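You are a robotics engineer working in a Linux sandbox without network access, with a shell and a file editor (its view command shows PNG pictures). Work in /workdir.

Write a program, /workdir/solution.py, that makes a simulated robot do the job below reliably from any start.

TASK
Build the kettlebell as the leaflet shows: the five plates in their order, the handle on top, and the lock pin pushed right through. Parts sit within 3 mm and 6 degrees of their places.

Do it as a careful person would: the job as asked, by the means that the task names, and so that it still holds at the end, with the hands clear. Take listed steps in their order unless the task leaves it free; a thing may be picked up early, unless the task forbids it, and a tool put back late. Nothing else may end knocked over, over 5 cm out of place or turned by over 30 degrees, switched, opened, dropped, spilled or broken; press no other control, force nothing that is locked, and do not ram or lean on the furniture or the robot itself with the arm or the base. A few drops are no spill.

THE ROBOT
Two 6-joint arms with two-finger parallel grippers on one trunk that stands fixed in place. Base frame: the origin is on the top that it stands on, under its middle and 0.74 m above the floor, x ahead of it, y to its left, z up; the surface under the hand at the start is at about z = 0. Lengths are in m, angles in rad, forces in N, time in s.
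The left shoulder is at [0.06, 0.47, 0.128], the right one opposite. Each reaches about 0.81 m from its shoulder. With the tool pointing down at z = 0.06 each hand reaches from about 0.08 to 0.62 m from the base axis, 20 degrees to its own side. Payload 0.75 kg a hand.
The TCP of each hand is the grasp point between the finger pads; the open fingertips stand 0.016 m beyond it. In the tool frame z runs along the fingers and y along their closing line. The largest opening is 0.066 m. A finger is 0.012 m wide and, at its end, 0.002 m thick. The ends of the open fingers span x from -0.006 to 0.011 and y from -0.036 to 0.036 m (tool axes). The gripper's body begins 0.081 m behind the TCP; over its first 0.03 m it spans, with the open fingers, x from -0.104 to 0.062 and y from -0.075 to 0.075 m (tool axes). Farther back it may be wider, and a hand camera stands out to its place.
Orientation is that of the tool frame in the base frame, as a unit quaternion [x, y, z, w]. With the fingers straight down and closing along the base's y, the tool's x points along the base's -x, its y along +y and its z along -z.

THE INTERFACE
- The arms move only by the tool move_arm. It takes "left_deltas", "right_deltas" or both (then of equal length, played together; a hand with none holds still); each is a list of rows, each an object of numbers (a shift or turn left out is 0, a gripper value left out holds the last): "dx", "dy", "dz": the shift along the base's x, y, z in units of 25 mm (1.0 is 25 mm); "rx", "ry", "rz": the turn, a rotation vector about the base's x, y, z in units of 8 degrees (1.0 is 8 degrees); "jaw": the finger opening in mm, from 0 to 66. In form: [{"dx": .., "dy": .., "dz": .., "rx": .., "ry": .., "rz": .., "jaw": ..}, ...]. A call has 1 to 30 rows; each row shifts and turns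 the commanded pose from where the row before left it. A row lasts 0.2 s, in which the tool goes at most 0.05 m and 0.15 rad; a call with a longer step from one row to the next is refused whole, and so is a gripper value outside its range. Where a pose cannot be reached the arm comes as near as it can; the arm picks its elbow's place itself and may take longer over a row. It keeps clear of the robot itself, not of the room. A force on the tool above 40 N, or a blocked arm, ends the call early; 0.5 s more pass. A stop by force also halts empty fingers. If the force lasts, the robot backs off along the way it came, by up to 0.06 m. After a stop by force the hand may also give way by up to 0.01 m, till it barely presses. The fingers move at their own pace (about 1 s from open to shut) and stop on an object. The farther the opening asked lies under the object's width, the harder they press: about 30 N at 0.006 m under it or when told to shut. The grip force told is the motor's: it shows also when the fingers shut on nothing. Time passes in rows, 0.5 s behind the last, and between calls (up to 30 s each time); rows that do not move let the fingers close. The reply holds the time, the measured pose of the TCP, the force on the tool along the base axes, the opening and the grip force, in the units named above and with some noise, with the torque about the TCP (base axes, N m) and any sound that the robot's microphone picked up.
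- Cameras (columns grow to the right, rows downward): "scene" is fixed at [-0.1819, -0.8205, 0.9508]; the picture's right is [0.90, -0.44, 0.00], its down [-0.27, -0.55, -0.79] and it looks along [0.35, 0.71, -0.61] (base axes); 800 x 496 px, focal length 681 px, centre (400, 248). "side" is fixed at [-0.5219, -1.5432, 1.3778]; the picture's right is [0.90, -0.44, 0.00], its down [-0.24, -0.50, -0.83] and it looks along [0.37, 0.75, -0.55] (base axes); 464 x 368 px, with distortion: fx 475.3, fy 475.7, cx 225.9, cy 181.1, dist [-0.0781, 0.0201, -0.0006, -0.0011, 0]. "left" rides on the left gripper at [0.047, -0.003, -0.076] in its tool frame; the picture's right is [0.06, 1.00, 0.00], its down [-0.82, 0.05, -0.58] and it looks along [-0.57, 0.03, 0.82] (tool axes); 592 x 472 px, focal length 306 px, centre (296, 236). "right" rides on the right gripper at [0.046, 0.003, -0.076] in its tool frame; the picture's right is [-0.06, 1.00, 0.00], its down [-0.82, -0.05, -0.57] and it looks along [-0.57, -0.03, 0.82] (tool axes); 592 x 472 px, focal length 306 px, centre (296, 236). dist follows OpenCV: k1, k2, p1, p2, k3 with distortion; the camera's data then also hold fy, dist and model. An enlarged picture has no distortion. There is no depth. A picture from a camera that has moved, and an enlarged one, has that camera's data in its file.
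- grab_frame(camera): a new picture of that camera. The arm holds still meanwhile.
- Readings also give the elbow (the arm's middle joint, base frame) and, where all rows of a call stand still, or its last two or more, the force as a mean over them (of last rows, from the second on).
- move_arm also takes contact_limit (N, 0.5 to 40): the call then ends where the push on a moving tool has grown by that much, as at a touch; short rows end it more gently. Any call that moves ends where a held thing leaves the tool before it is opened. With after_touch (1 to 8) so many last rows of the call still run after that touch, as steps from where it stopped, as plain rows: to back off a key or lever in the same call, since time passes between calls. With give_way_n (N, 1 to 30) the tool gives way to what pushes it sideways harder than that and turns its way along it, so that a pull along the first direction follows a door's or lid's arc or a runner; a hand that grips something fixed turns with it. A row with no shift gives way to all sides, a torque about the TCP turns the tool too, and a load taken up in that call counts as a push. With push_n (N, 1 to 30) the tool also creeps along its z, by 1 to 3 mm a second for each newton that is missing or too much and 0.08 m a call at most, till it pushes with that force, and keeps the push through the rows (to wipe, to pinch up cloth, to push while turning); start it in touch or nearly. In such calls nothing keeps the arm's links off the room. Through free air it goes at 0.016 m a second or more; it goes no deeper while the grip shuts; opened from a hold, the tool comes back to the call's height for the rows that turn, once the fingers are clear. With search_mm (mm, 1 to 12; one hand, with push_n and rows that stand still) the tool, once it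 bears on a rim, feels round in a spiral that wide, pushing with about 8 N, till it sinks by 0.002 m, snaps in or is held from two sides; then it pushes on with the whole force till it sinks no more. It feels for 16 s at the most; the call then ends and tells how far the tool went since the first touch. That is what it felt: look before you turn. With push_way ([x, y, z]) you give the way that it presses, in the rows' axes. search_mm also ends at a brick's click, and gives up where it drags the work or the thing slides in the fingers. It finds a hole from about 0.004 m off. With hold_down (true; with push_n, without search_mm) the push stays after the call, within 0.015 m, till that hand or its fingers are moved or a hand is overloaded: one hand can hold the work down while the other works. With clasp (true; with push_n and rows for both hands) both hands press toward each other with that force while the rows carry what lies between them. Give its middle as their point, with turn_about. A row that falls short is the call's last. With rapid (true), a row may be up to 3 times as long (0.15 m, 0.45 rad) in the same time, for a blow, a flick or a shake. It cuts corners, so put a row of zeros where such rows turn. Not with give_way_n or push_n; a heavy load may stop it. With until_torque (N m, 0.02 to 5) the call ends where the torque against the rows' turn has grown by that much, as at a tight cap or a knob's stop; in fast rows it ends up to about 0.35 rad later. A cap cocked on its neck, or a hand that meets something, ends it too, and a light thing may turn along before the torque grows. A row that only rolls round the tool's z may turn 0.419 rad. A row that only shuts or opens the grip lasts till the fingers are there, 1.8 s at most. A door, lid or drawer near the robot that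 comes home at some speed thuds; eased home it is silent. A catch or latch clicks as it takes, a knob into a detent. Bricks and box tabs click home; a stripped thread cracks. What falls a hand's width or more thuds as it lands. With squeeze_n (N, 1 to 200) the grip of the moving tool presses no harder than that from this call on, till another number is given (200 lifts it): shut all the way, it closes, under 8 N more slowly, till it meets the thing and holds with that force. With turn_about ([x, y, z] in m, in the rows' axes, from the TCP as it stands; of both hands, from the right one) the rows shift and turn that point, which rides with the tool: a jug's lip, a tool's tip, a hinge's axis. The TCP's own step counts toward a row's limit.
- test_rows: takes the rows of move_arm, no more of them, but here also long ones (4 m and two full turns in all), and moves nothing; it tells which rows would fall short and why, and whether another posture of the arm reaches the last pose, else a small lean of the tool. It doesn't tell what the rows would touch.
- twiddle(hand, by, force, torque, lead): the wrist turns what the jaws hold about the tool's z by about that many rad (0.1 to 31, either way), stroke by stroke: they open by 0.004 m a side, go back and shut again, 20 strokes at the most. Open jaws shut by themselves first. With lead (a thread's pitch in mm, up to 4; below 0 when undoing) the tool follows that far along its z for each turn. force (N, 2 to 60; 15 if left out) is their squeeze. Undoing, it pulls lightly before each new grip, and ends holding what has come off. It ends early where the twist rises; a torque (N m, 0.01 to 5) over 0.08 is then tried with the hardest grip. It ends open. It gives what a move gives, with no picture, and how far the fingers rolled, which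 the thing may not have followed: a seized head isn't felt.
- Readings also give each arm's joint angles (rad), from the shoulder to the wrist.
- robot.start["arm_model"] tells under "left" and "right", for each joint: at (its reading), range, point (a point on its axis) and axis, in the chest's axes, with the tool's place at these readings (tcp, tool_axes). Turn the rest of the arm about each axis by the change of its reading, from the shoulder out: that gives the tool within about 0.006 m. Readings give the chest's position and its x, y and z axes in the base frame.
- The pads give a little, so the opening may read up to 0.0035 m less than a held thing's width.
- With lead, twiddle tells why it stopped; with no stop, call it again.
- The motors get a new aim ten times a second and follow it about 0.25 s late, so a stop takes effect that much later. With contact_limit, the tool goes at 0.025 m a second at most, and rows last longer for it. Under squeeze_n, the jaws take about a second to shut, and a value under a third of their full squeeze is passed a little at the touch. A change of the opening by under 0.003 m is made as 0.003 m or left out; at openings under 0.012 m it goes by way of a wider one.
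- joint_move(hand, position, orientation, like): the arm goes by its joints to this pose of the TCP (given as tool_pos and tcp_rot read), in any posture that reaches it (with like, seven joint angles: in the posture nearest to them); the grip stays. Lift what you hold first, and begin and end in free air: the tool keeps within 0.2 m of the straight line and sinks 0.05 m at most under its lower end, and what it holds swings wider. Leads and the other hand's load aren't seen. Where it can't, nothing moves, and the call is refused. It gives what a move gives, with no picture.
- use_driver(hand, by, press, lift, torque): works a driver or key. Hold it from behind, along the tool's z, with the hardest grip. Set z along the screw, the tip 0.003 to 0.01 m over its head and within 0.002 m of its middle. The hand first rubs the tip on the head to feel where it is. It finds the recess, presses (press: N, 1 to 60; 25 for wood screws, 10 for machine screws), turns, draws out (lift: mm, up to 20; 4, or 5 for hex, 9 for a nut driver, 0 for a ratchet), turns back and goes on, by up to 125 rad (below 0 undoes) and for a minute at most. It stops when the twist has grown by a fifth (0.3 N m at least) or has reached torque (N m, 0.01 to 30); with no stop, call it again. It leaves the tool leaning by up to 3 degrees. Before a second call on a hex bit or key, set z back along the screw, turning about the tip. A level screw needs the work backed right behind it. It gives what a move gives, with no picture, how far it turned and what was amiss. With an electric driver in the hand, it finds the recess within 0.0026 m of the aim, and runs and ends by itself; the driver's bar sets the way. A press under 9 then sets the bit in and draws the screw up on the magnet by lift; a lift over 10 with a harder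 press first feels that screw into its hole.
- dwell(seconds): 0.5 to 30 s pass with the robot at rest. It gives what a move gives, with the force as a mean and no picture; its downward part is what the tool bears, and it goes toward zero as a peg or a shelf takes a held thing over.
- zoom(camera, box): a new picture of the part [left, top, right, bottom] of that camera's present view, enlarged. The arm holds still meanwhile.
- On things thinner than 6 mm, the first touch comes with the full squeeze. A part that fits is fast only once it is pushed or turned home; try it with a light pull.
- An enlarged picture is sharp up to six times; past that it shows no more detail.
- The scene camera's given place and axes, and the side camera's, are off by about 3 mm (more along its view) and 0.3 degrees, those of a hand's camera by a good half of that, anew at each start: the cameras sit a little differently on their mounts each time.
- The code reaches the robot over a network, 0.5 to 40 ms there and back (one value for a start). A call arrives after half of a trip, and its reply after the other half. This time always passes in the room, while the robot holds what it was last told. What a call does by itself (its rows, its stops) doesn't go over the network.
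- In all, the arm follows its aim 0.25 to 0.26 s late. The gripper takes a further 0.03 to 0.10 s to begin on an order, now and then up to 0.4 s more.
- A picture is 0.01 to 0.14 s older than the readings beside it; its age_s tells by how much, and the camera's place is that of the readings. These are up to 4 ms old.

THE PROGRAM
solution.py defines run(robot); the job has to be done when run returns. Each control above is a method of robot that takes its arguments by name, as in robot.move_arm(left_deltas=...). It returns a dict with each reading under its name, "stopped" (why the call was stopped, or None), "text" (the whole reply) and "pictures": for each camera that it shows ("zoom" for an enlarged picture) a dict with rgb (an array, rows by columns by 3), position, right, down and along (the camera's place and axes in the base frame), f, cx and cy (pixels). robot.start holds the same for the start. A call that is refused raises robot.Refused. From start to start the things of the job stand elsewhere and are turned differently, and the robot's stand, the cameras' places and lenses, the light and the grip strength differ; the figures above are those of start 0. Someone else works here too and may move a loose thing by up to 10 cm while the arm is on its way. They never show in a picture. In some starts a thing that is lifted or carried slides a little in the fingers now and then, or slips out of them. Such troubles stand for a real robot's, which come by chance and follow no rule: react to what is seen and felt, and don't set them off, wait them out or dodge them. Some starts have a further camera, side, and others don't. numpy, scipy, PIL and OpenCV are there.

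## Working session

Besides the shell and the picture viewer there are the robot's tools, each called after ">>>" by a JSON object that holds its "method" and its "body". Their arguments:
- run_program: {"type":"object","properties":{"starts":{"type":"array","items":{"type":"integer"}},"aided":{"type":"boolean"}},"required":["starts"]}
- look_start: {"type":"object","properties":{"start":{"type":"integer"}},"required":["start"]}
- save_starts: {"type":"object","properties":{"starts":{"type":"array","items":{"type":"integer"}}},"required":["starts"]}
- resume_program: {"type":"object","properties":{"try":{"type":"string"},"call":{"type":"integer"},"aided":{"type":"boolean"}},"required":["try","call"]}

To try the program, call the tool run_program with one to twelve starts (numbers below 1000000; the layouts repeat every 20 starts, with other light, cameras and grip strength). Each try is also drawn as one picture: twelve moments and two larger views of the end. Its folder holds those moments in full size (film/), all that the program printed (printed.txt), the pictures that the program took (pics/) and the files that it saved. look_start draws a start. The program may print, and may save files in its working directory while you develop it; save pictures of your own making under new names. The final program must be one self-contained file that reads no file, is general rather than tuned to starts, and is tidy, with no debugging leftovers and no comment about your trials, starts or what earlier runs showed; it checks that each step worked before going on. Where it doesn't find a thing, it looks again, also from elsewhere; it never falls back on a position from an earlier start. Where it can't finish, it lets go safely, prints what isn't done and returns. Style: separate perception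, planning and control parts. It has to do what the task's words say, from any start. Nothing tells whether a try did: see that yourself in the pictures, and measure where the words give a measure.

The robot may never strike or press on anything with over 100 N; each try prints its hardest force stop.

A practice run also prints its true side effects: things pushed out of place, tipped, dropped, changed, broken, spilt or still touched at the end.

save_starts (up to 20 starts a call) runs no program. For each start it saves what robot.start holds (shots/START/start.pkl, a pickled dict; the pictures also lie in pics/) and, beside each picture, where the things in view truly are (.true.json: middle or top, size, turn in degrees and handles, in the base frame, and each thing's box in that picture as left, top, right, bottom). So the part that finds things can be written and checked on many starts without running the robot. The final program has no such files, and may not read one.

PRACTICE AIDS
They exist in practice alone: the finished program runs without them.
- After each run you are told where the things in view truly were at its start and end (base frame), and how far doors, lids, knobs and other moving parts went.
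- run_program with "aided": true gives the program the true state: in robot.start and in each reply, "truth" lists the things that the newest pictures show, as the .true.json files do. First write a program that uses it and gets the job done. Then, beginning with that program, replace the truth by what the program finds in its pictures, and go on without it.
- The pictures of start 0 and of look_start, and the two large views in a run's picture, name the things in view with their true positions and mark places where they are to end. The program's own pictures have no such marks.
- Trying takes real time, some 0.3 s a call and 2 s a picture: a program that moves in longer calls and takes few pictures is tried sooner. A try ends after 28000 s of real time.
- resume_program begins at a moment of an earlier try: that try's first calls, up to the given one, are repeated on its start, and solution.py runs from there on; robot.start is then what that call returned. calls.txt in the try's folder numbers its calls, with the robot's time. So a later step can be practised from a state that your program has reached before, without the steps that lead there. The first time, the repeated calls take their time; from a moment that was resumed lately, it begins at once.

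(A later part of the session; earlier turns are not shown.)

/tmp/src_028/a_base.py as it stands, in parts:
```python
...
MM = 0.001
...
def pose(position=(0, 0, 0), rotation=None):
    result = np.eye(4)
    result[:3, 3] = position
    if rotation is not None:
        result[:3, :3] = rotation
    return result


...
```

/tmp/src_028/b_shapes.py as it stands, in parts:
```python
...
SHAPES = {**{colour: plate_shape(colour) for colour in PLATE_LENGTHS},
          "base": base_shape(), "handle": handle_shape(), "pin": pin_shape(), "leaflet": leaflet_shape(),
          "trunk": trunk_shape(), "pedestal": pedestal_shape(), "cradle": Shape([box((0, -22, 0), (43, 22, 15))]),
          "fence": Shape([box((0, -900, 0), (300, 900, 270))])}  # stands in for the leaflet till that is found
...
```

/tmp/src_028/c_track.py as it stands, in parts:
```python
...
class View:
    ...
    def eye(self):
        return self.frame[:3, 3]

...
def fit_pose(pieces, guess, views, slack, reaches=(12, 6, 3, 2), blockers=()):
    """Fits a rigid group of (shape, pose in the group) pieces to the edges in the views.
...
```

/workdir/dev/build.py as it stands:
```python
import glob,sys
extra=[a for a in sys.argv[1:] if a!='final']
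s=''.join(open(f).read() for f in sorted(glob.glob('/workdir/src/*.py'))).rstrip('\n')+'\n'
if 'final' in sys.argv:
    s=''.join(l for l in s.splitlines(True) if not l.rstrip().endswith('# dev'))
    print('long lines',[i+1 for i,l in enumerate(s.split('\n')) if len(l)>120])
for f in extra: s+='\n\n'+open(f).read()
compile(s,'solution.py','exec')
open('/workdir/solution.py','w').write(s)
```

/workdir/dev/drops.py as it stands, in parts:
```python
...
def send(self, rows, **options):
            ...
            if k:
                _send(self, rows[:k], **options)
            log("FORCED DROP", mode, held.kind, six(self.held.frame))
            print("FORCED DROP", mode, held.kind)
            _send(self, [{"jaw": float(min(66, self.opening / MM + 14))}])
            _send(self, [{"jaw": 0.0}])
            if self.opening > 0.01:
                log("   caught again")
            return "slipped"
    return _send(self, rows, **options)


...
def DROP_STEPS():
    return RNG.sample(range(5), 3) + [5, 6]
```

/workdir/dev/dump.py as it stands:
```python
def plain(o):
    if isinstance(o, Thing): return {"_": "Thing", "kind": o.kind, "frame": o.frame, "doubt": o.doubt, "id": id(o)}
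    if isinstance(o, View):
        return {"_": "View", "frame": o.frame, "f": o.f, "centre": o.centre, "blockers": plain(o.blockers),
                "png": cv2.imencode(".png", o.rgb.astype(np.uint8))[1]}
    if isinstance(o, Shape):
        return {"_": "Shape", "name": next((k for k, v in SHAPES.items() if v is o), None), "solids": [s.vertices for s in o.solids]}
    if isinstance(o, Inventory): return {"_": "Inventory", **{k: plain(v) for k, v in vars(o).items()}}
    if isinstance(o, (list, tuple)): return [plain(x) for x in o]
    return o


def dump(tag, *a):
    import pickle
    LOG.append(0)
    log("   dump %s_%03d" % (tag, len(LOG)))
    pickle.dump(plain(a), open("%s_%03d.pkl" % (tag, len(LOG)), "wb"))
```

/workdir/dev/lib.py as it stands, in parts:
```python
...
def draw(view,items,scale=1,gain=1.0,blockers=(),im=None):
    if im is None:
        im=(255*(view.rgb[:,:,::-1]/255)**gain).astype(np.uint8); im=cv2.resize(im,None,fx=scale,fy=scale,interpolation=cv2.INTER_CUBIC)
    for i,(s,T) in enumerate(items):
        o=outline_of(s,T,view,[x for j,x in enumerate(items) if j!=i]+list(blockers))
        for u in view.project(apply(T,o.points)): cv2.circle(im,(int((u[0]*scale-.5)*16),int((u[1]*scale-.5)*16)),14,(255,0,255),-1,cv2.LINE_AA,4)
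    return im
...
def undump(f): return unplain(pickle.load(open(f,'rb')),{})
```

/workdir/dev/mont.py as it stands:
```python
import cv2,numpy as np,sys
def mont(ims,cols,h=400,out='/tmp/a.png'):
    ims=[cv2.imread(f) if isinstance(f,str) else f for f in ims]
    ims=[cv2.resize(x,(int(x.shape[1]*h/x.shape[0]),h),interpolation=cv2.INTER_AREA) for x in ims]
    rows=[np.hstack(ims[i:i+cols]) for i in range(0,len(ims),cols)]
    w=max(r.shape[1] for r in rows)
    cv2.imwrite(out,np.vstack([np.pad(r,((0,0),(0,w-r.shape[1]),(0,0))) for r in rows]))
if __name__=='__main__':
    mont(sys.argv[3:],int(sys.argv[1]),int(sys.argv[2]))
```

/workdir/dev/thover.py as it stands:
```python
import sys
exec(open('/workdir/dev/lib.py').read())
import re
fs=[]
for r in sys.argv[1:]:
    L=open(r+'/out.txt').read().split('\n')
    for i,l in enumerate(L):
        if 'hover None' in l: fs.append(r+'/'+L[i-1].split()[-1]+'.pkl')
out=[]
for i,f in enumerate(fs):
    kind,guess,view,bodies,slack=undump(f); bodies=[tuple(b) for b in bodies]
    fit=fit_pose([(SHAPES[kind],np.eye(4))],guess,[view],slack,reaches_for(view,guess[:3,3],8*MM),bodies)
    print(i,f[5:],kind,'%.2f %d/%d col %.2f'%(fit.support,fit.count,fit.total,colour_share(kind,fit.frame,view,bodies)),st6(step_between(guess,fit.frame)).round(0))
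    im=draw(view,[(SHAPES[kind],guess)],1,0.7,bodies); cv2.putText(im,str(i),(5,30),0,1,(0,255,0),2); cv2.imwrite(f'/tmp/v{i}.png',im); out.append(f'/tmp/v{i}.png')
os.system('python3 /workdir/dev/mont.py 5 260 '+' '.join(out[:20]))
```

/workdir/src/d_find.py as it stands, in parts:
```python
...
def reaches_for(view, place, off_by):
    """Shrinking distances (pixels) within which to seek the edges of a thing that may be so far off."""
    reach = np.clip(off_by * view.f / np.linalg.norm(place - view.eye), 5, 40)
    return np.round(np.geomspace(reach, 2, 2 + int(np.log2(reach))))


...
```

```bash
cd /workdir; sed -i 's/return "slipped"/return "slipped, measured"/; s/return RNG.sample(range(5), 3) + \[5, 6\]/return [5, 6]/' dev/drops.py; python3 dev/build.py dev/dump.py dev/drops.py; rm -rf runs/00* runs/01*
```

```text
(no output)
```

>>> {"method": "run_program", "body": {"starts": [24,26,28,29,35,25]}}

```text
start 24: the program ran to its end; ended at 1310 s after 543 calls; force stops 0; side effects: none; picture: runs/029_start24/film.png
truly, at the start (base frame, m): teal weight plate middle [0.203, 0.376, 0.007], turned 179.0 degrees; yellow weight plate middle [0.457, 0.007, 0.007], turned -29.0 degrees; red weight plate middle [0.463, 0.363, 0.007], turned -111.0 degrees; yellow weight plate middle [0.325, 0.345, 0.007], turned -101.0 degrees; teal weight plate middle [0.211, -0.062, 0.007], turned -112.0 degrees; kettlebell handle middle [0.438, -0.121, 0.06], turned 178.0 degrees; lock pin middle [0.332, -0.2, 0.021], turned -90.0 degrees; kettlebell base middle [0.346, 0.13, 0.058], turned -90.0 degrees; leaflet middle [0.668, 0.193, 0.133], turned -89.0 degrees
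truly, at the end (base frame, m): teal weight plate middle [0.347, 0.129, 0.029], turned 90.0 degrees; yellow weight plate middle [0.346, 0.129, 0.068], turned -90.0 degrees; red weight plate middle [0.346, 0.129, 0.055], turned -90.0 degrees; yellow weight plate middle [0.346, 0.13, 0.042], turned -90.0 degrees; teal weight plate middle [0.346, 0.129, 0.081], turned -90.0 degrees; kettlebell handle middle [0.346, 0.13, 0.147], turned 89.0 degrees; lock pin middle [0.335, 0.13, 0.101], turned 95.0 degrees; kettlebell base middle [0.346, 0.13, 0.058], turned -90.0 degrees
Setback: the handle part can't be lined up as it is held.
FORCED DROP beside handle
Setback: the handle part slipped out of the left hand.
Setback: the handle part slipped out of the left hand.
FORCED DROP travel pin
Setback: the pin part slipped out of the right hand.
The kettlebell is built.

start 26: the program ran to its end; ended at 1442 s after 556 calls; force stops 0; side effects: none; picture: runs/029_start26/film.png
truly, at the start (base frame, m): teal weight plate middle [0.145, 0.083, 0.007], turned -13.0 degrees; yellow weight plate middle [0.3, -0.118, 0.007], turned -125.0 degrees; red weight plate middle [0.466, 0.195, 0.007], turned 87.0 degrees; yellow weight plate middle [0.329, 0.255, 0.007], turned 49.0 degrees; teal weight plate middle [0.117, -0.118, 0.007], turned 51.0 degrees; kettlebell handle middle [0.424, -0.128, 0.06], turned 94.0 degrees; lock pin middle [0.282, -0.3, 0.021], turned -90.0 degrees; kettlebell base middle [0.296, 0.03, 0.058], turned -90.0 degrees; leaflet middle [0.643, 0.119, 0.133], turned -87.0 degrees
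truly, at the end (base frame, m): teal weight plate middle [0.296, 0.03, 0.029], turned 90.0 degrees; yellow weight plate middle [0.296, 0.03, 0.068], turned 90.0 degrees; red weight plate middle [0.296, 0.03, 0.055], turned 90.0 degrees; yellow weight plate middle [0.296, 0.03, 0.042], turned 90.0 degrees; teal weight plate middle [0.296, 0.03, 0.081], turned -90.0 degrees; kettlebell handle middle [0.296, 0.03, 0.147], turned 89.0 degrees; lock pin middle [0.285, 0.03, 0.101], turned 90.0 degrees
Setback: the teal part slipped out of the left hand.
Setback: the yellow part slipped out of the left hand.
FORCED DROP beside handle
Setback: the handle part slipped out of the right hand.
Setback: the handle part isn't where it was.
Setback: the handle part isn't where it was.
FORCED DROP travel pin
Setback: the pin part slipped out of the right hand.
The kettlebell is built.

start 28: the program ran to its end; ended at 4615 s after 1173 calls; force stops 0; side effects: none; picture: runs/029_start28/film.png
truly, at the start (base frame, m): teal weight plate middle [0.133, 0.197, 0.007], turned 25.0 degrees; yellow weight plate middle [0.26, -0.093, 0.007], turned -112.0 degrees; red weight plate middle [0.358, 0.207, 0.007], turned 165.0 degrees; yellow weight plate middle [0.28, 0.341, 0.007], turned 109.0 degrees; teal weight plate middle [0.13, -0.116, 0.007], turned 74.0 degrees; kettlebell handle middle [0.415, -0.127, 0.06], turned 171.0 degrees; lock pin middle [0.232, -0.25, 0.021], turned -90.0 degrees; kettlebell base middle [0.246, 0.08, 0.058], turned -90.0 degrees; leaflet middle [0.562, 0.187, 0.133], turned -89.0 degrees
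truly, at the end (base frame, m): teal weight plate middle [0.246, 0.079, 0.029], turned -90.0 degrees; yellow weight plate middle [0.246, 0.08, 0.068], turned -90.0 degrees; red weight plate middle [0.246, 0.08, 0.055], turned 90.0 degrees; yellow weight plate middle [0.246, 0.079, 0.042], turned 90.0 degrees; teal weight plate middle [0.246, 0.08, 0.081], turned -93.0 degrees; kettlebell handle middle [0.246, 0.079, 0.147], turned 90.0 degrees; lock pin middle [0.17, -0.337, 0.047], turned -95.0 degrees; leaflet middle [0.562, 0.187, 0.133], turned -89.0 degrees
FORCED DROP travel handle
Setback: the handle part slipped out of the right hand.
FORCED DROP travel pin
Setback: the pin part slipped out of the right hand.
Setback: the pin part doesn't get within reach of its seat.
Setback: the pin part doesn't get within reach of its seat.
Setback: the pin part doesn't get within reach of its seat.
Setback: the pin part doesn't get within reach of its seat.
Setback: the pin part doesn't get within reach of its seat.
Setback: the pin part doesn't get within reach of its seat.
Setback: the pin part doesn't get within reach of its seat.
Setback: the pin part doesn't get within reach of its seat.
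Setback: the pin part doesn't get within reach of its seat.
Setback: the pin part doesn't get within reach of its seat.
Setback: the pin part doesn't get within reach of its seat.
Not done: the pin part doesn't get within reach of its seat. Parts still missing: pin.

start 29: the program ran to its end; ended at 1538 s after 660 calls; force stops 0; side effects: none; picture: runs/029_start29/film.png
truly, at the start (base frame, m): teal weight plate middle [0.095, 0.227, 0.007], turned 102.0 degrees; yellow weight plate middle [0.325, -0.065, 0.007], turned -96.0 degrees; red weight plate middle [0.467, 0.298, 0.007], turned -9.0 degrees; yellow weight plate middle [0.306, 0.368, 0.007], turned -98.0 degrees; teal weight plate middle [0.141, -0.041, 0.007], turned 146.0 degrees; kettlebell handle middle [0.487, -0.126, 0.06], turned 87.0 degrees; lock pin middle [0.332, -0.2, 0.021], turned -90.0 degrees; kettlebell base middle [0.346, 0.13, 0.058], turned -90.0 degrees; leaflet middle [0.663, 0.261, 0.133], turned -88.0 degrees
truly, at the end (base frame, m): teal weight plate middle [0.347, 0.129, 0.029], turned 90.0 degrees; yellow weight plate middle [0.346, 0.129, 0.068], turned -90.0 degrees; red weight plate middle [0.346, 0.13, 0.055], turned -90.0 degrees; yellow weight plate middle [0.347, 0.13, 0.042], turned -90.0 degrees; teal weight plate middle [0.346, 0.13, 0.081], turned -90.0 degrees; kettlebell handle middle [0.346, 0.131, 0.147], turned -89.0 degrees; lock pin middle [0.335, 0.13, 0.101], turned 97.0 degrees; kettlebell base middle [0.346, 0.13, 0.058], turned -90.0 degrees
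Setback: the teal part isn't where it was.
Setback: the left hand met something on its way to the teal part.
Setback: the teal part slipped out of the left hand.
FORCED DROP beside handle
Setback: the handle part slipped out of the right hand.
Setback: the handle part isn't where it was.
FORCED DROP beside pin
Setback: the pin part slipped out of the right hand.
The kettlebell is built.

start 35: the program ran to its end; ended at 1278 s after 518 calls; force stops 0; side effects: none; picture: runs/029_start35/film.png
truly, at the start (base frame, m): teal weight plate middle [0.198, 0.129, 0.007], turned -106.0 degrees; yellow weight plate middle [0.348, -0.211, 0.007], turned -64.0 degrees; red weight plate middle [0.486, 0.043, 0.007], turned -144.0 degrees; yellow weight plate middle [0.333, 0.145, 0.007], turned -111.0 degrees; teal weight plate middle [0.22, -0.256, 0.007], turned -68.0 degrees; kettlebell handle middle [0.481, -0.182, 0.06], turned -105.0 degrees; lock pin middle [0.332, -0.35, 0.021], turned -90.0 degrees; kettlebell base middle [0.346, -0.02, 0.058], turned -90.0 degrees; leaflet middle [0.696, 0.105, 0.133], turned -91.0 degrees
truly, at the end (base frame, m): teal weight plate middle [0.346, -0.02, 0.081], turned 90.0 degrees; yellow weight plate middle [0.346, -0.019, 0.042], turned 89.0 degrees; red weight plate middle [0.346, -0.019, 0.055], turned -91.0 degrees; yellow weight plate middle [0.346, -0.02, 0.068], turned 91.0 degrees; teal weight plate middle [0.346, -0.019, 0.029], turned 89.0 degrees; kettlebell handle middle [0.346, -0.02, 0.147], turned 88.0 degrees; lock pin middle [0.335, -0.019, 0.101], turned -92.0 degrees
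Setback: the red part isn't where it was.
FORCED DROP travel handle
Setback: the handle part slipped out of the right hand.
Setback: the handle part isn't where it was.
FORCED DROP beside pin
The kettlebell is built.

start 25: the program ran to its end; ended at 1917 s after 764 calls; force stops 0; side effects: none; picture: runs/029_start25/film.png
truly, at the start (base frame, m): teal weight plate middle [0.226, 0.264, 0.007], turned 117.0 degrees; yellow weight plate middle [0.264, -0.17, 0.007], turned 21.0 degrees; red weight plate middle [0.389, 0.098, 0.007], turned 82.0 degrees; yellow weight plate middle [0.376, 0.272, 0.007], turned -78.0 degrees; teal weight plate middle [0.116, 0.055, 0.007], turned -116.0 degrees; kettlebell handle middle [0.502, -0.188, 0.06], turned -13.0 degrees; lock pin middle [0.282, -0.25, 0.021], turned -90.0 degrees; kettlebell base middle [0.296, 0.08, 0.058], turned -90.0 degrees; leaflet middle [0.6, 0.199, 0.133], turned -90.0 degrees
truly, at the end (base frame, m): teal weight plate middle [0.296, 0.08, 0.081], turned 90.0 degrees; yellow weight plate middle [0.296, 0.08, 0.068], turned -90.0 degrees; red weight plate middle [0.297, 0.079, 0.055], turned 90.0 degrees; yellow weight plate middle [0.296, 0.08, 0.042], turned -90.0 degrees; teal weight plate middle [0.297, 0.079, 0.029], turned -90.0 degrees; kettlebell handle middle [0.297, 0.08, 0.147], turned 90.0 degrees; lock pin middle [0.285, 0.08, 0.101], turned 92.0 degrees; leaflet middle [0.6, 0.199, 0.133], turned -90.0 degrees; kettlebell base middle [0.296, 0.08, 0.058], turned -90.0 degrees
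FORCED DROP beside handle
Setback: the handle part slipped out of the right hand.
Setback: the handle part isn't where it was.
Setback: the handle part doesn't get within reach of its seat.
Setback: the handle part doesn't get within reach of its seat.
Setback: the left hand didn't get hold of the handle part.
FORCED DROP travel pin
Setback: the pin part slipped out of the right hand.
Setback: the pin part isn't where it was.
The kettlebell is built.
```

```bash
cd /workdir; cat > dev/sec.sh <<'EOF'
#!/bin/bash
# run from-pattern count [exclude] [width]
n=$(grep -n "$2" runs/$1/out.txt | sed -n "${5:-1}p" | cut -d: -f1)
tail -n +$n runs/$1/out.txt | grep -v "dump\|anchor\|kettlebell [0-9]\|sight .* None\|^      at \|${4:-zzzz}" | head -$3 | sed 's/array//g; s/np.float64//g; s/  */ /g; s/ sd .*//; s/; the commanded pose[a-z ,'"'"']*//' | cut -c1-190
EOF
chmod +x dev/sec.sh; dev/sec.sh 029_start24 "STEP 5" 24 "  down"; echo; dev/sec.sh 029_start29 "STEP 0" 26; echo; dev/sec.sh 029_start28 "FORCED DROP travel pin" 30 "  down"
```

```text
STEP 5 handle
 inspect handle [ 447.3 -122.4 0.1 0. -0.1 -2.8] [(([ 446. , -120.3, 0. , 0. , 0. , -2.5]), (5.0))]
 plan right 1.66 source [ 446. -120.3 0. 0. -0. 177.5] grasp [ 0. 0. 105. 9.7 -133.3 -23.5] seat [354.1 129.6 87. -0. -0. -90.1] pull False False
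 hover (([ 0.3, -0.5, -0.2, -0.1, 0. , -0.2]), 0.95, 77)
 hover (([ 0.4, 0.3, 0.4, -0.1, 0. , 0. ]), 0.98, 81)
 hover (([-0.3, -0.5, -0.7, 0.1, -0.1, 0. ]), 0.99, 81)
 grip 0.0244 [-3.5 -4.5 1.5]
 sight handle 1.00 50 [ 0.5 0.8 1.1 0.3 0.3 -0.2]
 gauge [ 0.5 0.8 1.1 0.3 0.3 -0.2]
 sight handle 0.98 60 [ 6. 58.2 9.4 32.3 -5. 11. ]
 sight handle 0.93 200 [ 2.2 -1.7 0.7 0.3 -0.4 -0.6]
 gauge [ 6.8 57.5 10.4 32.4 -5.4 11. ]
SETBACK: the handle part can't be lined up as it is held.
 sight handle 0.98 61 [-0.3 -1. -1.1 -0.5 0.7 -0.2]
 gauge [-0.3 -1. -1.1 -0.5 0.7 -0.2]
 in 47 47 [-4. -2.1 -2.9 -0.6 0.7 -0.1] [ -8.3 -10.2 -7. ] 0.0244
 in 43 43 [ 1.6 -0.1 -0.7 -0.1 -0.3 -0.2] [ 5.3 6.8 -0.9] 0.0244
 in 39 39 [ 0.4 -0.7 -0.4 -0.2 -0.2 0.3] [ 5. 8.4 -3.6] 0.0244
 in 35 35 [-0. 0.4 0.5 0.1 -0. 0.1] [10.1 12.7 -2.6] 0.0244
 in 31 31 [ 0.3 0.2 -1. 0.1 -0. 0. ] [ 8. 10.5 -1.6] 0.0244
 in 27 27 [ 0.1 -0.6 -0.9 -0.1 -0.2 0. ] [ 6. 7.4 -0.6] 0.0244
 in 23 23 [ 0.4 0.3 2.8 0.2 -0.1 0. ] [ 1.3 2.3 -0.9] 0.0244
 in 19 19 [-0.8 -0.7 -0.8 -0. 0.1 -0.2] [ 2.5 1.9 -1.1] 0.0244
 in 15 15 [ 1.3 -0.8 0.4 -0.2 -0.3 0.2] [ 0.6 1.5 -0.7] 0.0244

STEP 0 teal
 plan left 0.39 source [137.2 -41.5 0.1 0.2 0. -33.9] grasp [ -1.4 0. 19.7 0. 172. 0. ] seat [344.4 129.5 22. -0. -0. -90.1] pull False False
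 hover (([ 1.7, 0.5, -0.2, 0. , -0. , 0. ]), 1.0, 123)
 down 45 [ 1.8 0.9 -10.7 1.3 0.2 0.6] [ 0.7 -1.6 3.4]
 down 28 [-0.6 1.5 -2.3 0.3 -0.3 -0. ] [ 1. -4.5 2.1]
 hover None
SETBACK: the teal part isn't where it was.
 recover [344.4 129.5 0. 0. 0. 89.9] [(([ 92.8, 229. , 0. , 0.1, -0. , 101.4]), (6.0)), (([137.2, -41.5, 0.1, 0. , -0.2, 146.1]), (inf))]
 inspect teal [137.2 -41.5 0.1 0. -0.2 146.1] [(([ 92.8, 229. , 0. , 0.1, -0. , 101.4]), (6.0)), (([ 84.7, -74. , 1.2, 0.8, -1.5, 139.7]), (4.0))]
 plan left 0.4 source [ 92.8 229. 0. 0. 0.1 -78.6] grasp [ -1.4 0. 19.7 0. 172. 0. ] seat [344.4 129.5 22. -0. -0. -90.1] pull False False
 hover (([ 0.3, -1.9, -0. , 0.1, -0.1, -0. ]), 1.0, 116)
 down 45 [ 0.4 -0. -0.3 0.1 -0.1 0.1] [ 1.1 -1. 3.1]
 down 28 [ 0.7 0.6 0.5 0.1 -0.1 0.1] [-0.3 -1.4 4.6]
 hover (([0.1, 0.2, 0.4, 0.1, 0.1, 0. ]), 1.0, 149)
 down 14 [ 0.9 0.3 0. -0. -0.1 0. ] [ 0.4 -1.5 3.8]
 down 5 [ 0.1 0. 0.4 -0. -0. -0.1] [ 1. -1.4 3.5]
 down 0 [-0.3 1. 0.3 -0. 0. 0.4] [-0.1 -1. 3.1]
 hover (([-0. , 0.1, 0.4, 0. , 0. , 0. ]), 1.0, 185)
 grip 0.0557 [-0.5 1.9 12.6]
 sight teal 1.00 150 [-0.3 0. -0.1 -0.2 -0. 0.1]
 gauge [-0.3 0. -0.1 -0.2 -0. 0.1]
 sight teal 1.00 149 [ 0. -0. -0.1 0. -0.3 -0. ]
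 sight teal 1.00 155 [-0. -0. 0.1 -0. -0. 0.2]
 gauge [-0. -0. 0. -0. -0.3 0.1]
 in 110 16 [ 2.2 -2.5 3. -0.3 -0.4 0.2] [ 4.1 -4.1 -1.8] 0.0557
 in 106 12 [-0.4 0.5 -1.8 0.1 0.1 0.1] [ 4.4 -5.9 -1.9] 0.0557

FORCED DROP travel pin [ 223.2 -244.1 151.3 -5. -14.8 -2.3]
 TEXT ['heard: thud']
SETBACK: the pin part slipped out of the right hand.
 recover [246.6 81.4 0. 0. 0. 89.8] [(([ 199.5, -249.1, 30.1, 52.8, -60.8, 74.3]), (20.0))]
 inspect pin [ 199.5 -249.1 30.1 52.8 -60.8 74.3] [(([ 201.2, -245.2, 29.1, -80.1, -61. , -81. ]), (5.0))]
 plan right 0.99 source [ 201.2 -245.2 29.1 -80.1 -61. -81. ] grasp [ -5.9 -14.8 23.6 -111.3 11.2 91.1] seat None pull [ -0. -50. 0.] True
 inspect pin [ 201.2 -295.2 29.1 -80.1 -61. -81. ] [(([ 203.8, -300.9, 29.1, 32.8, -85.2, 32.9]), (5.0))]
 plan right 0.97 source [ 203.8 -300.9 29.1 32.8 -85.2 32.9] grasp [ -5.8 -26.1 -9.3 44.1 -52.3 -95.7] seat None pull [-21.2 21.2 0. ] True
 inspect pin [ 182.6 -279.7 29.1 32.8 -85.2 32.9] [(([ 184. , -276.5, 29.1, 11.2, -89.1, 12. ]), (5.0))]
 plan right 1.03 source [ 184. -276.5 29.1 11.2 -89.1 12. ] grasp [ -7.1 -23.3 -14.5 -38.5 -47. 60.2] seat None pull [-15. 26. 0.] True
 inspect pin [ 169. -250.5 29.1 11.2 -89.1 12. ] [(([ 165.2, -245.3, 29. , -89.5, -53.8, -89.3]), (5.0))]
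 plan right 0.97 source [ 165.2 -245.3 29. -89.5 -53.8 -89.3] grasp [ -5.9 -18.3 20.8 60.2 -109.5 -27.4] seat None pull [ 15. -26. 0.] True
 inspect pin [ 180.2 -271.3 29. -89.5 -53.8 -89.3] [(([ 181.7, -270.9, 29. , 48.9, -80. , 49.2]), (5.0))]
 plan right 0.85 source [ 181.7 -270.9 29. 48.9 -80. 49.2] grasp [ -7. 22.8 -15.8 -53.9 -39.8 103.7] seat None pull [ 21.2 -21.2 0. ] True
SETBACK: the pin part doesn't get within reach of its seat.
 recover [246.6 81.4 0. 0. 0. 89.8] [(([ 203.7, -302.1, 29.7, 47.9, -75.4, 56.4]), (24.0))]
 inspect pin [ 203.7 -302.1 29.7 47.9 -75.4 56.4] [(([ 204.8, -292.7, 29.1, 73. , -66.4, 73. ]), (5.0))]
 plan right 1.02 source [ 204.8 -292.7 29.1 73. -66.4 73. ] grasp [ -5.8 -26.3 8.8 -80.1 -18.2 81.2] seat None pull [-26. 15. 0.] True
 inspect pin [ 178.8 -277.7 29.1 73. -66.4 73. ] [(([ 171.9, -275.9, 29. , -97.7, -45.3, -97.9]), (5.0))]
 plan right 0.82 source [ 171.9 -275.9 29. -97.7 -45.3 -97.9] grasp [ -7.1 27.7 -1.4 -91. -97.3 80.9] seat None pull [-15. 26. 0.] True
 inspect pin [ 156.9 -249.9 29. -97.7 -45.3 -97.9] [(([ 158.4, -248. , 29. , 12.3, -89.4, 12.3]), (5.0))]
 plan right 0.82 source [ 158.4 -248. 29. 12.3 -89.4 12.3] grasp [ -7.1 23.4 -14.9 -52.1 -41.8 102.7] seat None pull [ -0. -30. 0.] True
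 inspect pin [ 158.4 -278. 29. 12.3 -89.4 12.3] [(([ 158.4, -279.9, 29. , -59.3, -75.2, -59.3]), (5.0))]
 plan right 0.88 source [ 158.4 -279.9 29. -59.3 -75.2 -59.3] grasp [ -5.9 -19.6 19.7 62.5 -109.3 -31. ] seat None pull [29. -7.8 0. ] True
 inspect pin [ 187.4 -287.7 29. -59.3 -75.2 -59.3] [(([ 189.5, -288.3, 29. , 69.7, -68.8, 69.7]), (5.0))]
 plan right 0.97 source [ 189.5 -288.3 29. 69.7 -68.8 69.7] grasp [ -7.1 23.5 -14.8 -52.2 -42. 102.7] seat None pull [29. -7.8 0. ] True
SETBACK: the pin part doesn't get within reach of its seat.
 recover [246.6 81.4 0. 0. 0. 89.8] [(([ 218.5, -296.1, 29. , 69.7, -68.8, 69.7]), (inf))]
 inspect pin [ 218.5 -296.1 29. 69.7 -68.8 69.7] [(([ 221. , -296.1, 29. , -2.5, -89.9, -2.3]), (5.0))]
 plan right 0.96 source [ 221. -296.1 29. -2.5 -89.9 -2.3] grasp [ -5.8 6.5 26.7 124.7 27.8 -94.3] seat None pull [30. 0. 0.] True
```

```bash
cd /workdir; dev/sec.sh 029_start25 "FORCED DROP" 75 "  down\|   in \|sight\|gauge\|hover ((" | cut -c1-170; export OMP_NUM_THREADS=1;  python3 dev/thover.py runs/029_start26 runs/029_start29 runs/029_start35 runs/029_start25
```

```text
FORCED DROP beside handle [265.9 36. 146.7 -0.4 -0.4 89.6]
SETBACK: the handle part slipped out of the right hand.
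 recover [289.6 81. 0. 0. 0. 89.9] [(([170.7, 81.4, 98.8, 74.8, 80. , -38. ]), (5.0))]
 plan right 3.53 source [170.7 81.4 98.8 74.8 80. -38. ] grasp [ -0. 0. 105. 155.1 7.3 41.5] seat None pull [-15. 26. 0.] False
 hover None
SETBACK: the handle part isn't where it was.
 recover [289.6 81. 0. 0. 0. 89.9] [(([170.7, 81.4, 98.8, 74.8, 80. , -38. ]), (inf))]
 inspect handle [170.7 81.4 98.8 74.8 80. -38. ] [(([220.5, -26.1, 34.5, 81.9, -71.1, -56.9]), (6.0))]
 plan right 6.62 source [220.5 -26.1 34.5 -73.5 -84.6 69.5] grasp [ 0. -28. 14. 0. 127.3 127.3] seat [290. -90. 32.5 -77.3 -77.3 63.7] pull False False
 hover (([-0.6, 0.1, -2.1, 1.1, 0.5, 0. ]), 0.76, 185)
 hover (([ 0.2, 0. , -0. , 0.2, 0.4, 0.2]), 0.77, 167)
 hover (([-0.2, -0. , 0.2, -0. , 0.3, -0. ]), 0.91, 191)
 grip 0.0281 [-0.7 -0.2 8.4]
 inspect handle [290.9 -88.8 32.8 -77.2 -78. 63.3] [(([290.3, -87.7, 33.3, -76.1, -78.2, 63.2]), (5.0))]
 plan left 3.9 source [290.3 -87.7 33.3 -76.1 -78.2 63.2] grasp [ 3.5 -6. 103.8 32.6 -100.3 -121.7] seat [289.6 81. 87. 0. 0. 89.9] pull False False
 hover (([ 2.9, -3.6, -4.6, 3.3, 5.1, -0.4]), 0.82, 140)
 hover (([-0.7, 1.7, 0.7, -3.3, -2.4, -0.4]), 0.64, 130)
 hover (([ 1.4, 4.5, -1.5, -5. , 2.5, 0.3]), 0.66, 131)
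 plan left 3.91 source [293.9 -85.1 28. -76.3 -71.9 69.4] grasp [ 3.5 -6. 103.8 32.6 -100.3 -121.7] seat [289.6 81. 87. 0. 0. 89.9] pull False False
 hover (([-4.2, -2.8, 8.6, 3.6, -8.1, 0.4]), 0.81, 174)
 hover (([ 1.4, 2.2, -2.8, -2.1, 2.4, 0.2]), 0.83, 154)
 hover (([ 2. , 0.7, -5.4, -0.8, 4.5, -0.4]), 0.83, 164)
 plan left 3.91 source [293. -85.1 28.4 -76.5 -73.2 68.3] grasp [ 3.5 -6. 103.8 32.6 -100.3 -121.7] seat [289.6 81. 87. 0. 0. 89.9] pull False False
 hover (([-3.6, -2.9, 8.4, 2.6, -7.2, 0. ]), 0.9, 192)
 hover (([ 1.7, 0.1, -3.3, 0.3, 2.7, 0.2]), 0.85, 157)
 hover (([ 1.6, 3.1, -4.9, -2.9, 4.4, 0.2]), 0.78, 153)
 plan left 3.91 source [292.7 -84.7 28.6 -76.3 -73.6 68.5] grasp [ 3.5 -6. 103.8 32.6 -100.3 -121.7] seat [289.6 81. 87. 0. 0. 89.9] pull False False
 hover (([-3. , -2.7, 8.4, 2.3, -7.4, -0.1]), 0.9, 187)
 hover (([ 0.9, 0.6, -1.9, -0.6, 1.9, -0.2]), 0.86, 162)
 hover (([ 1.3, 1.6, -3.9, -0.9, 3.2, 0.3]), 0.81, 163)
SETBACK: the handle part doesn't get within reach of its seat.
 recover [289.6 81. 0. 0. 0. 89.9] [(([291.8, -85.3, 31.2, -77.5, -75.6, 66.7]), (0.0))]
 plan left 3.91 source [291.8 -85.3 31.2 -77.5 -75.6 66.7] grasp [ 3.5 -6. 103.8 32.6 -100.3 -121.7] seat [289.6 81. 87. 0. 0. 89.9] pull False False
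 hover (([ 2.1, -6.4, -2.3, 8.4, 5. , -0.3]), 0.8, 138)
 hover (([ 2.3, 7.4, -7.6, -12.7, 4.2, 0.4]), 0.62, 112)
 plan left 3.92 source [296.2 -84.3 21.3 -74. -66.5 74.2] grasp [ 3.5 -6. 103.8 32.6 -100.3 -121.7] seat [289.6 81. 87. 0. 0. 89.9] pull False False
 hover (([ 2.1, -7.6, 2.3, 15.6, 2.8, -1.4]), 0.68, 110)
 plan right 1.6 source [298.2 -91.8 23.6 73.5 -63.4 -77.9] grasp [ 0. 0. 105. -11. 144.3 -83.3] seat [289.6 81. 87. 0. 0. 89.9] pull False False
 hover (([ -6.7, 4. , 8.7, -9.6, -14.1, -0.2]), 0.9, 142)
 plan right 6.67 source [291.5 -87.8 32.3 -78. -77.3 63.6] grasp [ 0. -28. 14. 0. 127.3 127.3] seat [ 260. -120. 32.5 -77.3 -77.3 63.7] pull False False
 hover (([-0.8, -0.9, -0.1, 0.5, 0. , 0.4]), 0.74, 146)
 hover (([-0. , 0.4, -0.1, 0.7, 0.3, 0.3]), 0.76, 164)
 hover (([ 0.2, -0.2, 0.7, -0.2, 0.2, -0.2]), 0.86, 184)
 grip 0.0277 [-3.2 -5.5 0.9]
 inspect handle [ 260.4 -118.4 32.8 -77. -78.1 63.3] [(([ 259.8, -117.6, 33.1, 78.6, -75.7, -64.9]), (5.0))]
 plan left 3.96 source [ 259.8 -117.6 33.1 -75.4 -78.2 63. ] grasp [ 3.5 -6. 103.8 32.6 -100.3 -121.7] seat [289.6 81. 87. 0. 0. 89.9] pull False False
 hover (([ 3.3, -0.7, -6.9, -1.7, 5.4, -0.3]), 0.83, 156)
 hover (([ 1.2, -3.3, 0.7, 4.9, 1.4, -1.1]), 0.69, 128)
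 hover (([ 0.7, 8.3, -2.8, -10.3, 1.1, 1.8]), 0.72, 142)
SETBACK: the handle part doesn't get within reach of its seat.
 recover [289.6 81. 0. 0. 0. 89.9] [(([ 265. , -113.3, 24.1, -74.6, -69.5, 72.8]), (0.0))]
 plan left 3.91 source [ 265. -113.3 24.1 -74.6 -69.5 72.8] grasp [ 3.5 -6. 103.8 32.6 -100.3 -121.7] seat [289.6 81. 87. 0. 0. 89.9] pull False False
 hover (([ 1.6, -8. , 1.6, 13.2, 2.5, -1.6]), 0.73, 125)
 plan right 2.45 source [ 266.6 -121.3 25.6 -63.9 -72.5 62.9] grasp [ 0. 0. 105. 14.2 -128.6 -107.9] seat [289.6 81. 87. -0. -0. -90.1] pull False False
 hover (([ -5.4, 2.9, 7.6, -7.3, -11.8, 0.3]), 0.83, 171)
 plan right 6.62 source [ 261.2 -118.4 33.2 -77.3 -78.7 63.1] grasp [ 0. -28. 14. 0. 127.3 127.3] seat [290. -90. 32.5 -77.3 -77.3 63.7] pull False False
 hover (([-0.8, -0.3, -0.8, -0.3, 0.5, -0.4]), 0.73, 142)
 hover (([0.1, 0.2, 0. , 0.4, 0.2, 0.2]), 0.76, 165)
 hover (([0. , 0.3, 0.3, 0.1, 0.3, 0.2]), 0.87, 185)
 grip 0.0281 [0.6 2. 9.8]
 inspect handle [291.3 -89.8 32.6 -77.3 -77.9 63.1] [(([290.5, -88.5, 33.2, 78.6, -75.8, -64.9]), (5.0))]
 plan left 3.89 source [290.5 -88.5 33.2 -75.4 -78.2 63. ] grasp [ 3.5 -6. 103.8 32.6 -100.3 -121.7] seat [289.6 81. 87. 0. 0. 89.9] pull False False
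 hover (([ 2.4, -2.2, -3. , 0.2, 2.8, -0.6]), 0.85, 143)
 hover (([ 2.2, 4.5, -3.6, -6.9, 3.3, -0.1]), 0.62, 118)
 hover (([ 0.6, -4. , -0.4, 3.4, 1.7, 0.2]), 0.65, 135)
 plan left 3.88 source [295.8 -90.2 26.3 -72.4 -70.8 69.2] grasp [ 3.5 -6. 103.8 32.6 -100.3 -121.7] seat [289.6 81. 87. 0. 0. 89.9] pull False False
 hover (([ 2.2, 1.1, 2.1, -2.9, 3.9, 0.8]), 0.68, 121)
 hover (([ 1.4, -2.4, -2. , 2.4, 0.8, -0.4]), 0.65, 121)
 hover (([-0. , -2.8, 0.4, 1.3, -1.4, -0.5]), 0.64, 131)
 grip 0.0 [-1.4 4.5 5.9]
SETBACK: the left hand didn't get hold of the handle part.
 recover [289.6 81. 0. 0. 0. 89.9] [(([295.8, -90.2, 26.3, -72.4, -70.8, 69.2]), (inf))]
 inspect handle [295.8 -90.2 26.3 -72.4 -70.8 69.2] [(([291.4, -89.2, 33.5, 79.3, -75.2, -63.9]), (4.0))]
 plan left 3.9 source [291.4 -89.2 33.5 -75.1 -79.2 63.6] grasp [ 3.5 -6. 103.8 32.6 -100.3 -121.7] seat [289.6 81. 87. 0. 0. 89.9] pull False False
 hover (([ 2.8, -2.5, -4.4, 1.6, 4.3, -0.3]), 0.85, 142)
0 029_start26/hover_141.pkl handle 0.14 31/224 col 0.40 [-1.  2.  0. -1.  1. -7.]
1 029_start26/hover_156.pkl handle 0.05 10/211 col 0.31 [-3.  2. -0. -2.  0.  0.]
2 029_start29/hover_003.pkl teal 0.00 0/154 col 0.00 [ 0.  0.  0.  0. -0. -0.]
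3 029_start29/hover_172.pkl handle 0.22 54/242 col 0.56 [-0.  8.  2. -0. -6. -4.]
4 029_start35/hover_024.pkl red 0.00 0/159 col 0.00 [ 0. -0.  0.  0. -0. -0.]
5 029_start35/hover_103.pkl handle 0.27 42/157 col 0.90 [ 3.  2.  8. -6. -3.  7.]
6 029_start25/hover_071.pkl handle 0.15 13/84 col 0.44 [ 4. -1.  2. -4. -2. -2.]
7 029_start25/hover_211.pkl pin 0.32 37/116 col 0.83 [ 4.  1.  1. -1.  5. -0.]
```

```bash
cd /workdir; export OMP_NUM_THREADS=1; head -3 runs/029_start24/calls.txt | cut -c1-300; grep -n "hover" runs/029_start25/out.txt | grep dump | awk '{print $3}' | tr '\n' ' '; cat > /tmp/h2.py <<'EOF'
exec(open('/workdir/dev/lib.py').read())
out=[]
for i,f in enumerate(sys.argv[1:]):
    kind,guess,view,bodies,slack=undump(f); bodies=[tuple(b) for b in bodies]
    fit=fit_pose([(SHAPES[kind],np.eye(4))],guess,[view],slack,reaches_for(view,guess[:3,3],8*MM),bodies)
    im=draw(view,[(SHAPES[kind],fit.frame)],1,0.5,bodies); cv2.putText(im,str(i),(5,30),0,1,(0,255,0),2); out.append(im)
mont(out,3,470)
EOF
dev/sec.sh 029_start26 "FORCED DROP" 14 "  down\|   in \|sight\|gauge" | cut -c1-170;  dev/sec.sh 029_start29 "FORCED DROP" 8 "  down\|   in \|sight\|gauge" | cut -c1-170; dev/sec.sh 029_start35 "FORCED DROP" 9 "  down\|   in \|sight\|gauge" | cut -c1-170; grep -B9 "met something" runs/029_start29/out.txt | cut -c1-200
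```

```text
1 3.4 s move_arm
2 10.9 s move_arm
3 16.0 s move_arm
hover_002 hover_003 hover_004 hover_012 hover_013 hover_014 hover_022 hover_023 hover_024 hover_032 hover_033 hover_034 hover_042 hover_043 hover_044 hover_053 hover_054 hover_055 hover_071 hover_085 hover_086 hover_087 hover_091 hover_092 hover_093 hover_094 hover_095 hover_096 hover_097 hover_098 hover_099 hover_100 hover_101 hover_102 hover_115 hover_116 hover_117 hover_118 hover_119 hover_120 hover_121 hover_125 hover_126 hover_127 hover_140 hover_141 hover_142 hover_143 hover_144 hover_148 hover_149 hover_150 hover_151 hover_152 hover_153 hover_167 hover_168 hover_169 hover_170 hover_171 hover_172 hover_180 hover_181 hover_182 hover_211 hover_237 hover_238 hover_239 FORCED DROP beside handle [298.6 28.1 143.4 0.5 0.5 89.9]
SETBACK: the handle part slipped out of the right hand.
 recover [296.8 25.9 0. 0. 0. 89.3] [(([346.3, 24.4, 104. , 67.9, 149.4, 43.9]), (8.0))]
 plan left 5.67 source [346.3 24.4 104. 67.9 149.4 43.9] grasp [ 2.6 27.7 14. 89.4 -11.8 -11.8] seat None pull [25. 43.3 0. ] False
 hover None
SETBACK: the handle part isn't where it was.
 recover [296.8 25.9 0. 0. 0. 89.3] []
 sweep [('handle', ([286.1, -53.5, 124.5, -79.8, 111.3, 33.3]))]
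 inspect handle [286.1 -53.5 124.5 -79.8 111.3 33.3] [(([334.3, 52.5, 82.3, 81.6, 114.8, 50.9]), (5.0))]
 plan left 5.55 source [334.3 52.5 82.3 81.6 114.8 50.9] grasp [ 2.6 27.7 14. 89.4 -11.8 -11.8] seat None pull [21.2 21.2 0. ] False
 hover None
SETBACK: the handle part isn't where it was.
 recover [296.8 25.9 0. 0. 0. 89.3] [(([334.3, 52.5, 82.3, 81.6, 114.8, 50.9]), (inf))]
 inspect handle [334.3 52.5 82.3 81.6 114.8 50.9] [(([347.8, 82.2, 49.7, 89. , 76.9, 53. ]), (5.0))]
FORCED DROP beside handle [299.7 98.5 141.3 3. 3.3 -89.3]
SETBACK: the handle part slipped out of the right hand.
 recover [344.4 129.5 0. 0. 0. 89.9] [(([143. , 169.6, 122.3, 153.3, -14.6, 32.9]), (4.0))]
 plan left 5.84 source [143. 169.6 122.3 153.3 -14.6 32.9] grasp [ 5. -26.7 14. 29.6 -110.4 -110.4] seat None pull [ 0. 30. 0.] False
 hover None
SETBACK: the handle part isn't where it was.
 recover [344.4 129.5 0. 0. 0. 89.9] [(([143. , 169.6, 122.3, 153.3, -14.6, 32.9]), (inf))]
 inspect handle [143. 169.6 122.3 153.3 -14.6 32.9] [(([116.8, 140.4, 34.2, 101. , -15.9, -12.8]), (6.0))]
FORCED DROP travel handle [ 480.4 -179.1 131. -0.3 2.3 75.8]
 TEXT ['heard: thud']
SETBACK: the handle part slipped out of the right hand.
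 recover [345.5 -15.2 0. 0. 0. 90.8] [(([439.8, -76.9, 39.2, 27.9, 115.8, 92.4]), (7.0))]
 plan left 7.65 source [439.8 -76.9 39.2 27.9 115.8 92.4] grasp [ 3.5 6. 103.8 -32.6 -100.3 121.7] seat [ 290. 60. 32.5 46.2 -111.6 -92. ] pull False False
 hover None
SETBACK: the handle part isn't where it was.
 recover [345.5 -15.2 0. 0. 0. 90.8] [(([439.8, -76.9, 39.2, 27.9, 115.8, 92.4]), (inf))]
 inspect handle [439.8 -76.9 39.2 27.9 115.8 92.4] [(([431.9, -72.6, 32.5, 24.6, 126.7, 104.4]), (4.0))]
      sight yellow 1.00 116 [ 0.3  0.4  0.4  0.3 -0.1 -0.1] sd [1.  1.3 1.  0.4 0.8 0.3]
   dump sight_099
      anchor 0.95 212 [ 0.1  0.1  0.2  0.2  0.  -0.1]
      sight yellow 0.98 191 [-0.  -0.8  0.2  0.1  0.   0.1] sd [0.2 0.8 0.5 0.3 0.3 0.2]
  SEATED yellow [ 0.5 -0.2  0.2  0.2  0.1  0. ]
STEP 4 teal
  plan left 1.09 source [ 84.7 -74.    1.2   1.2   0.6 -40.3] grasp [   1.4    0.    19.7   -0.  -172.    -0. ] seat [344.4 129.5  74.    0.    0.   89.9] pull False False
   dump hover_100
    hover (array([ 0.3, -0.4, -1.6, -1.6, -0.3, -0.1]), 1.0, 129)
SETBACK: the left hand met something on its way to the teal part.
```

```bash
cd /workdir; export OMP_NUM_THREADS=1; python3 /tmp/h2.py runs/029_start25/hover_{091,092,093,115,116,087}.pkl
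```

```text
(no output)
```

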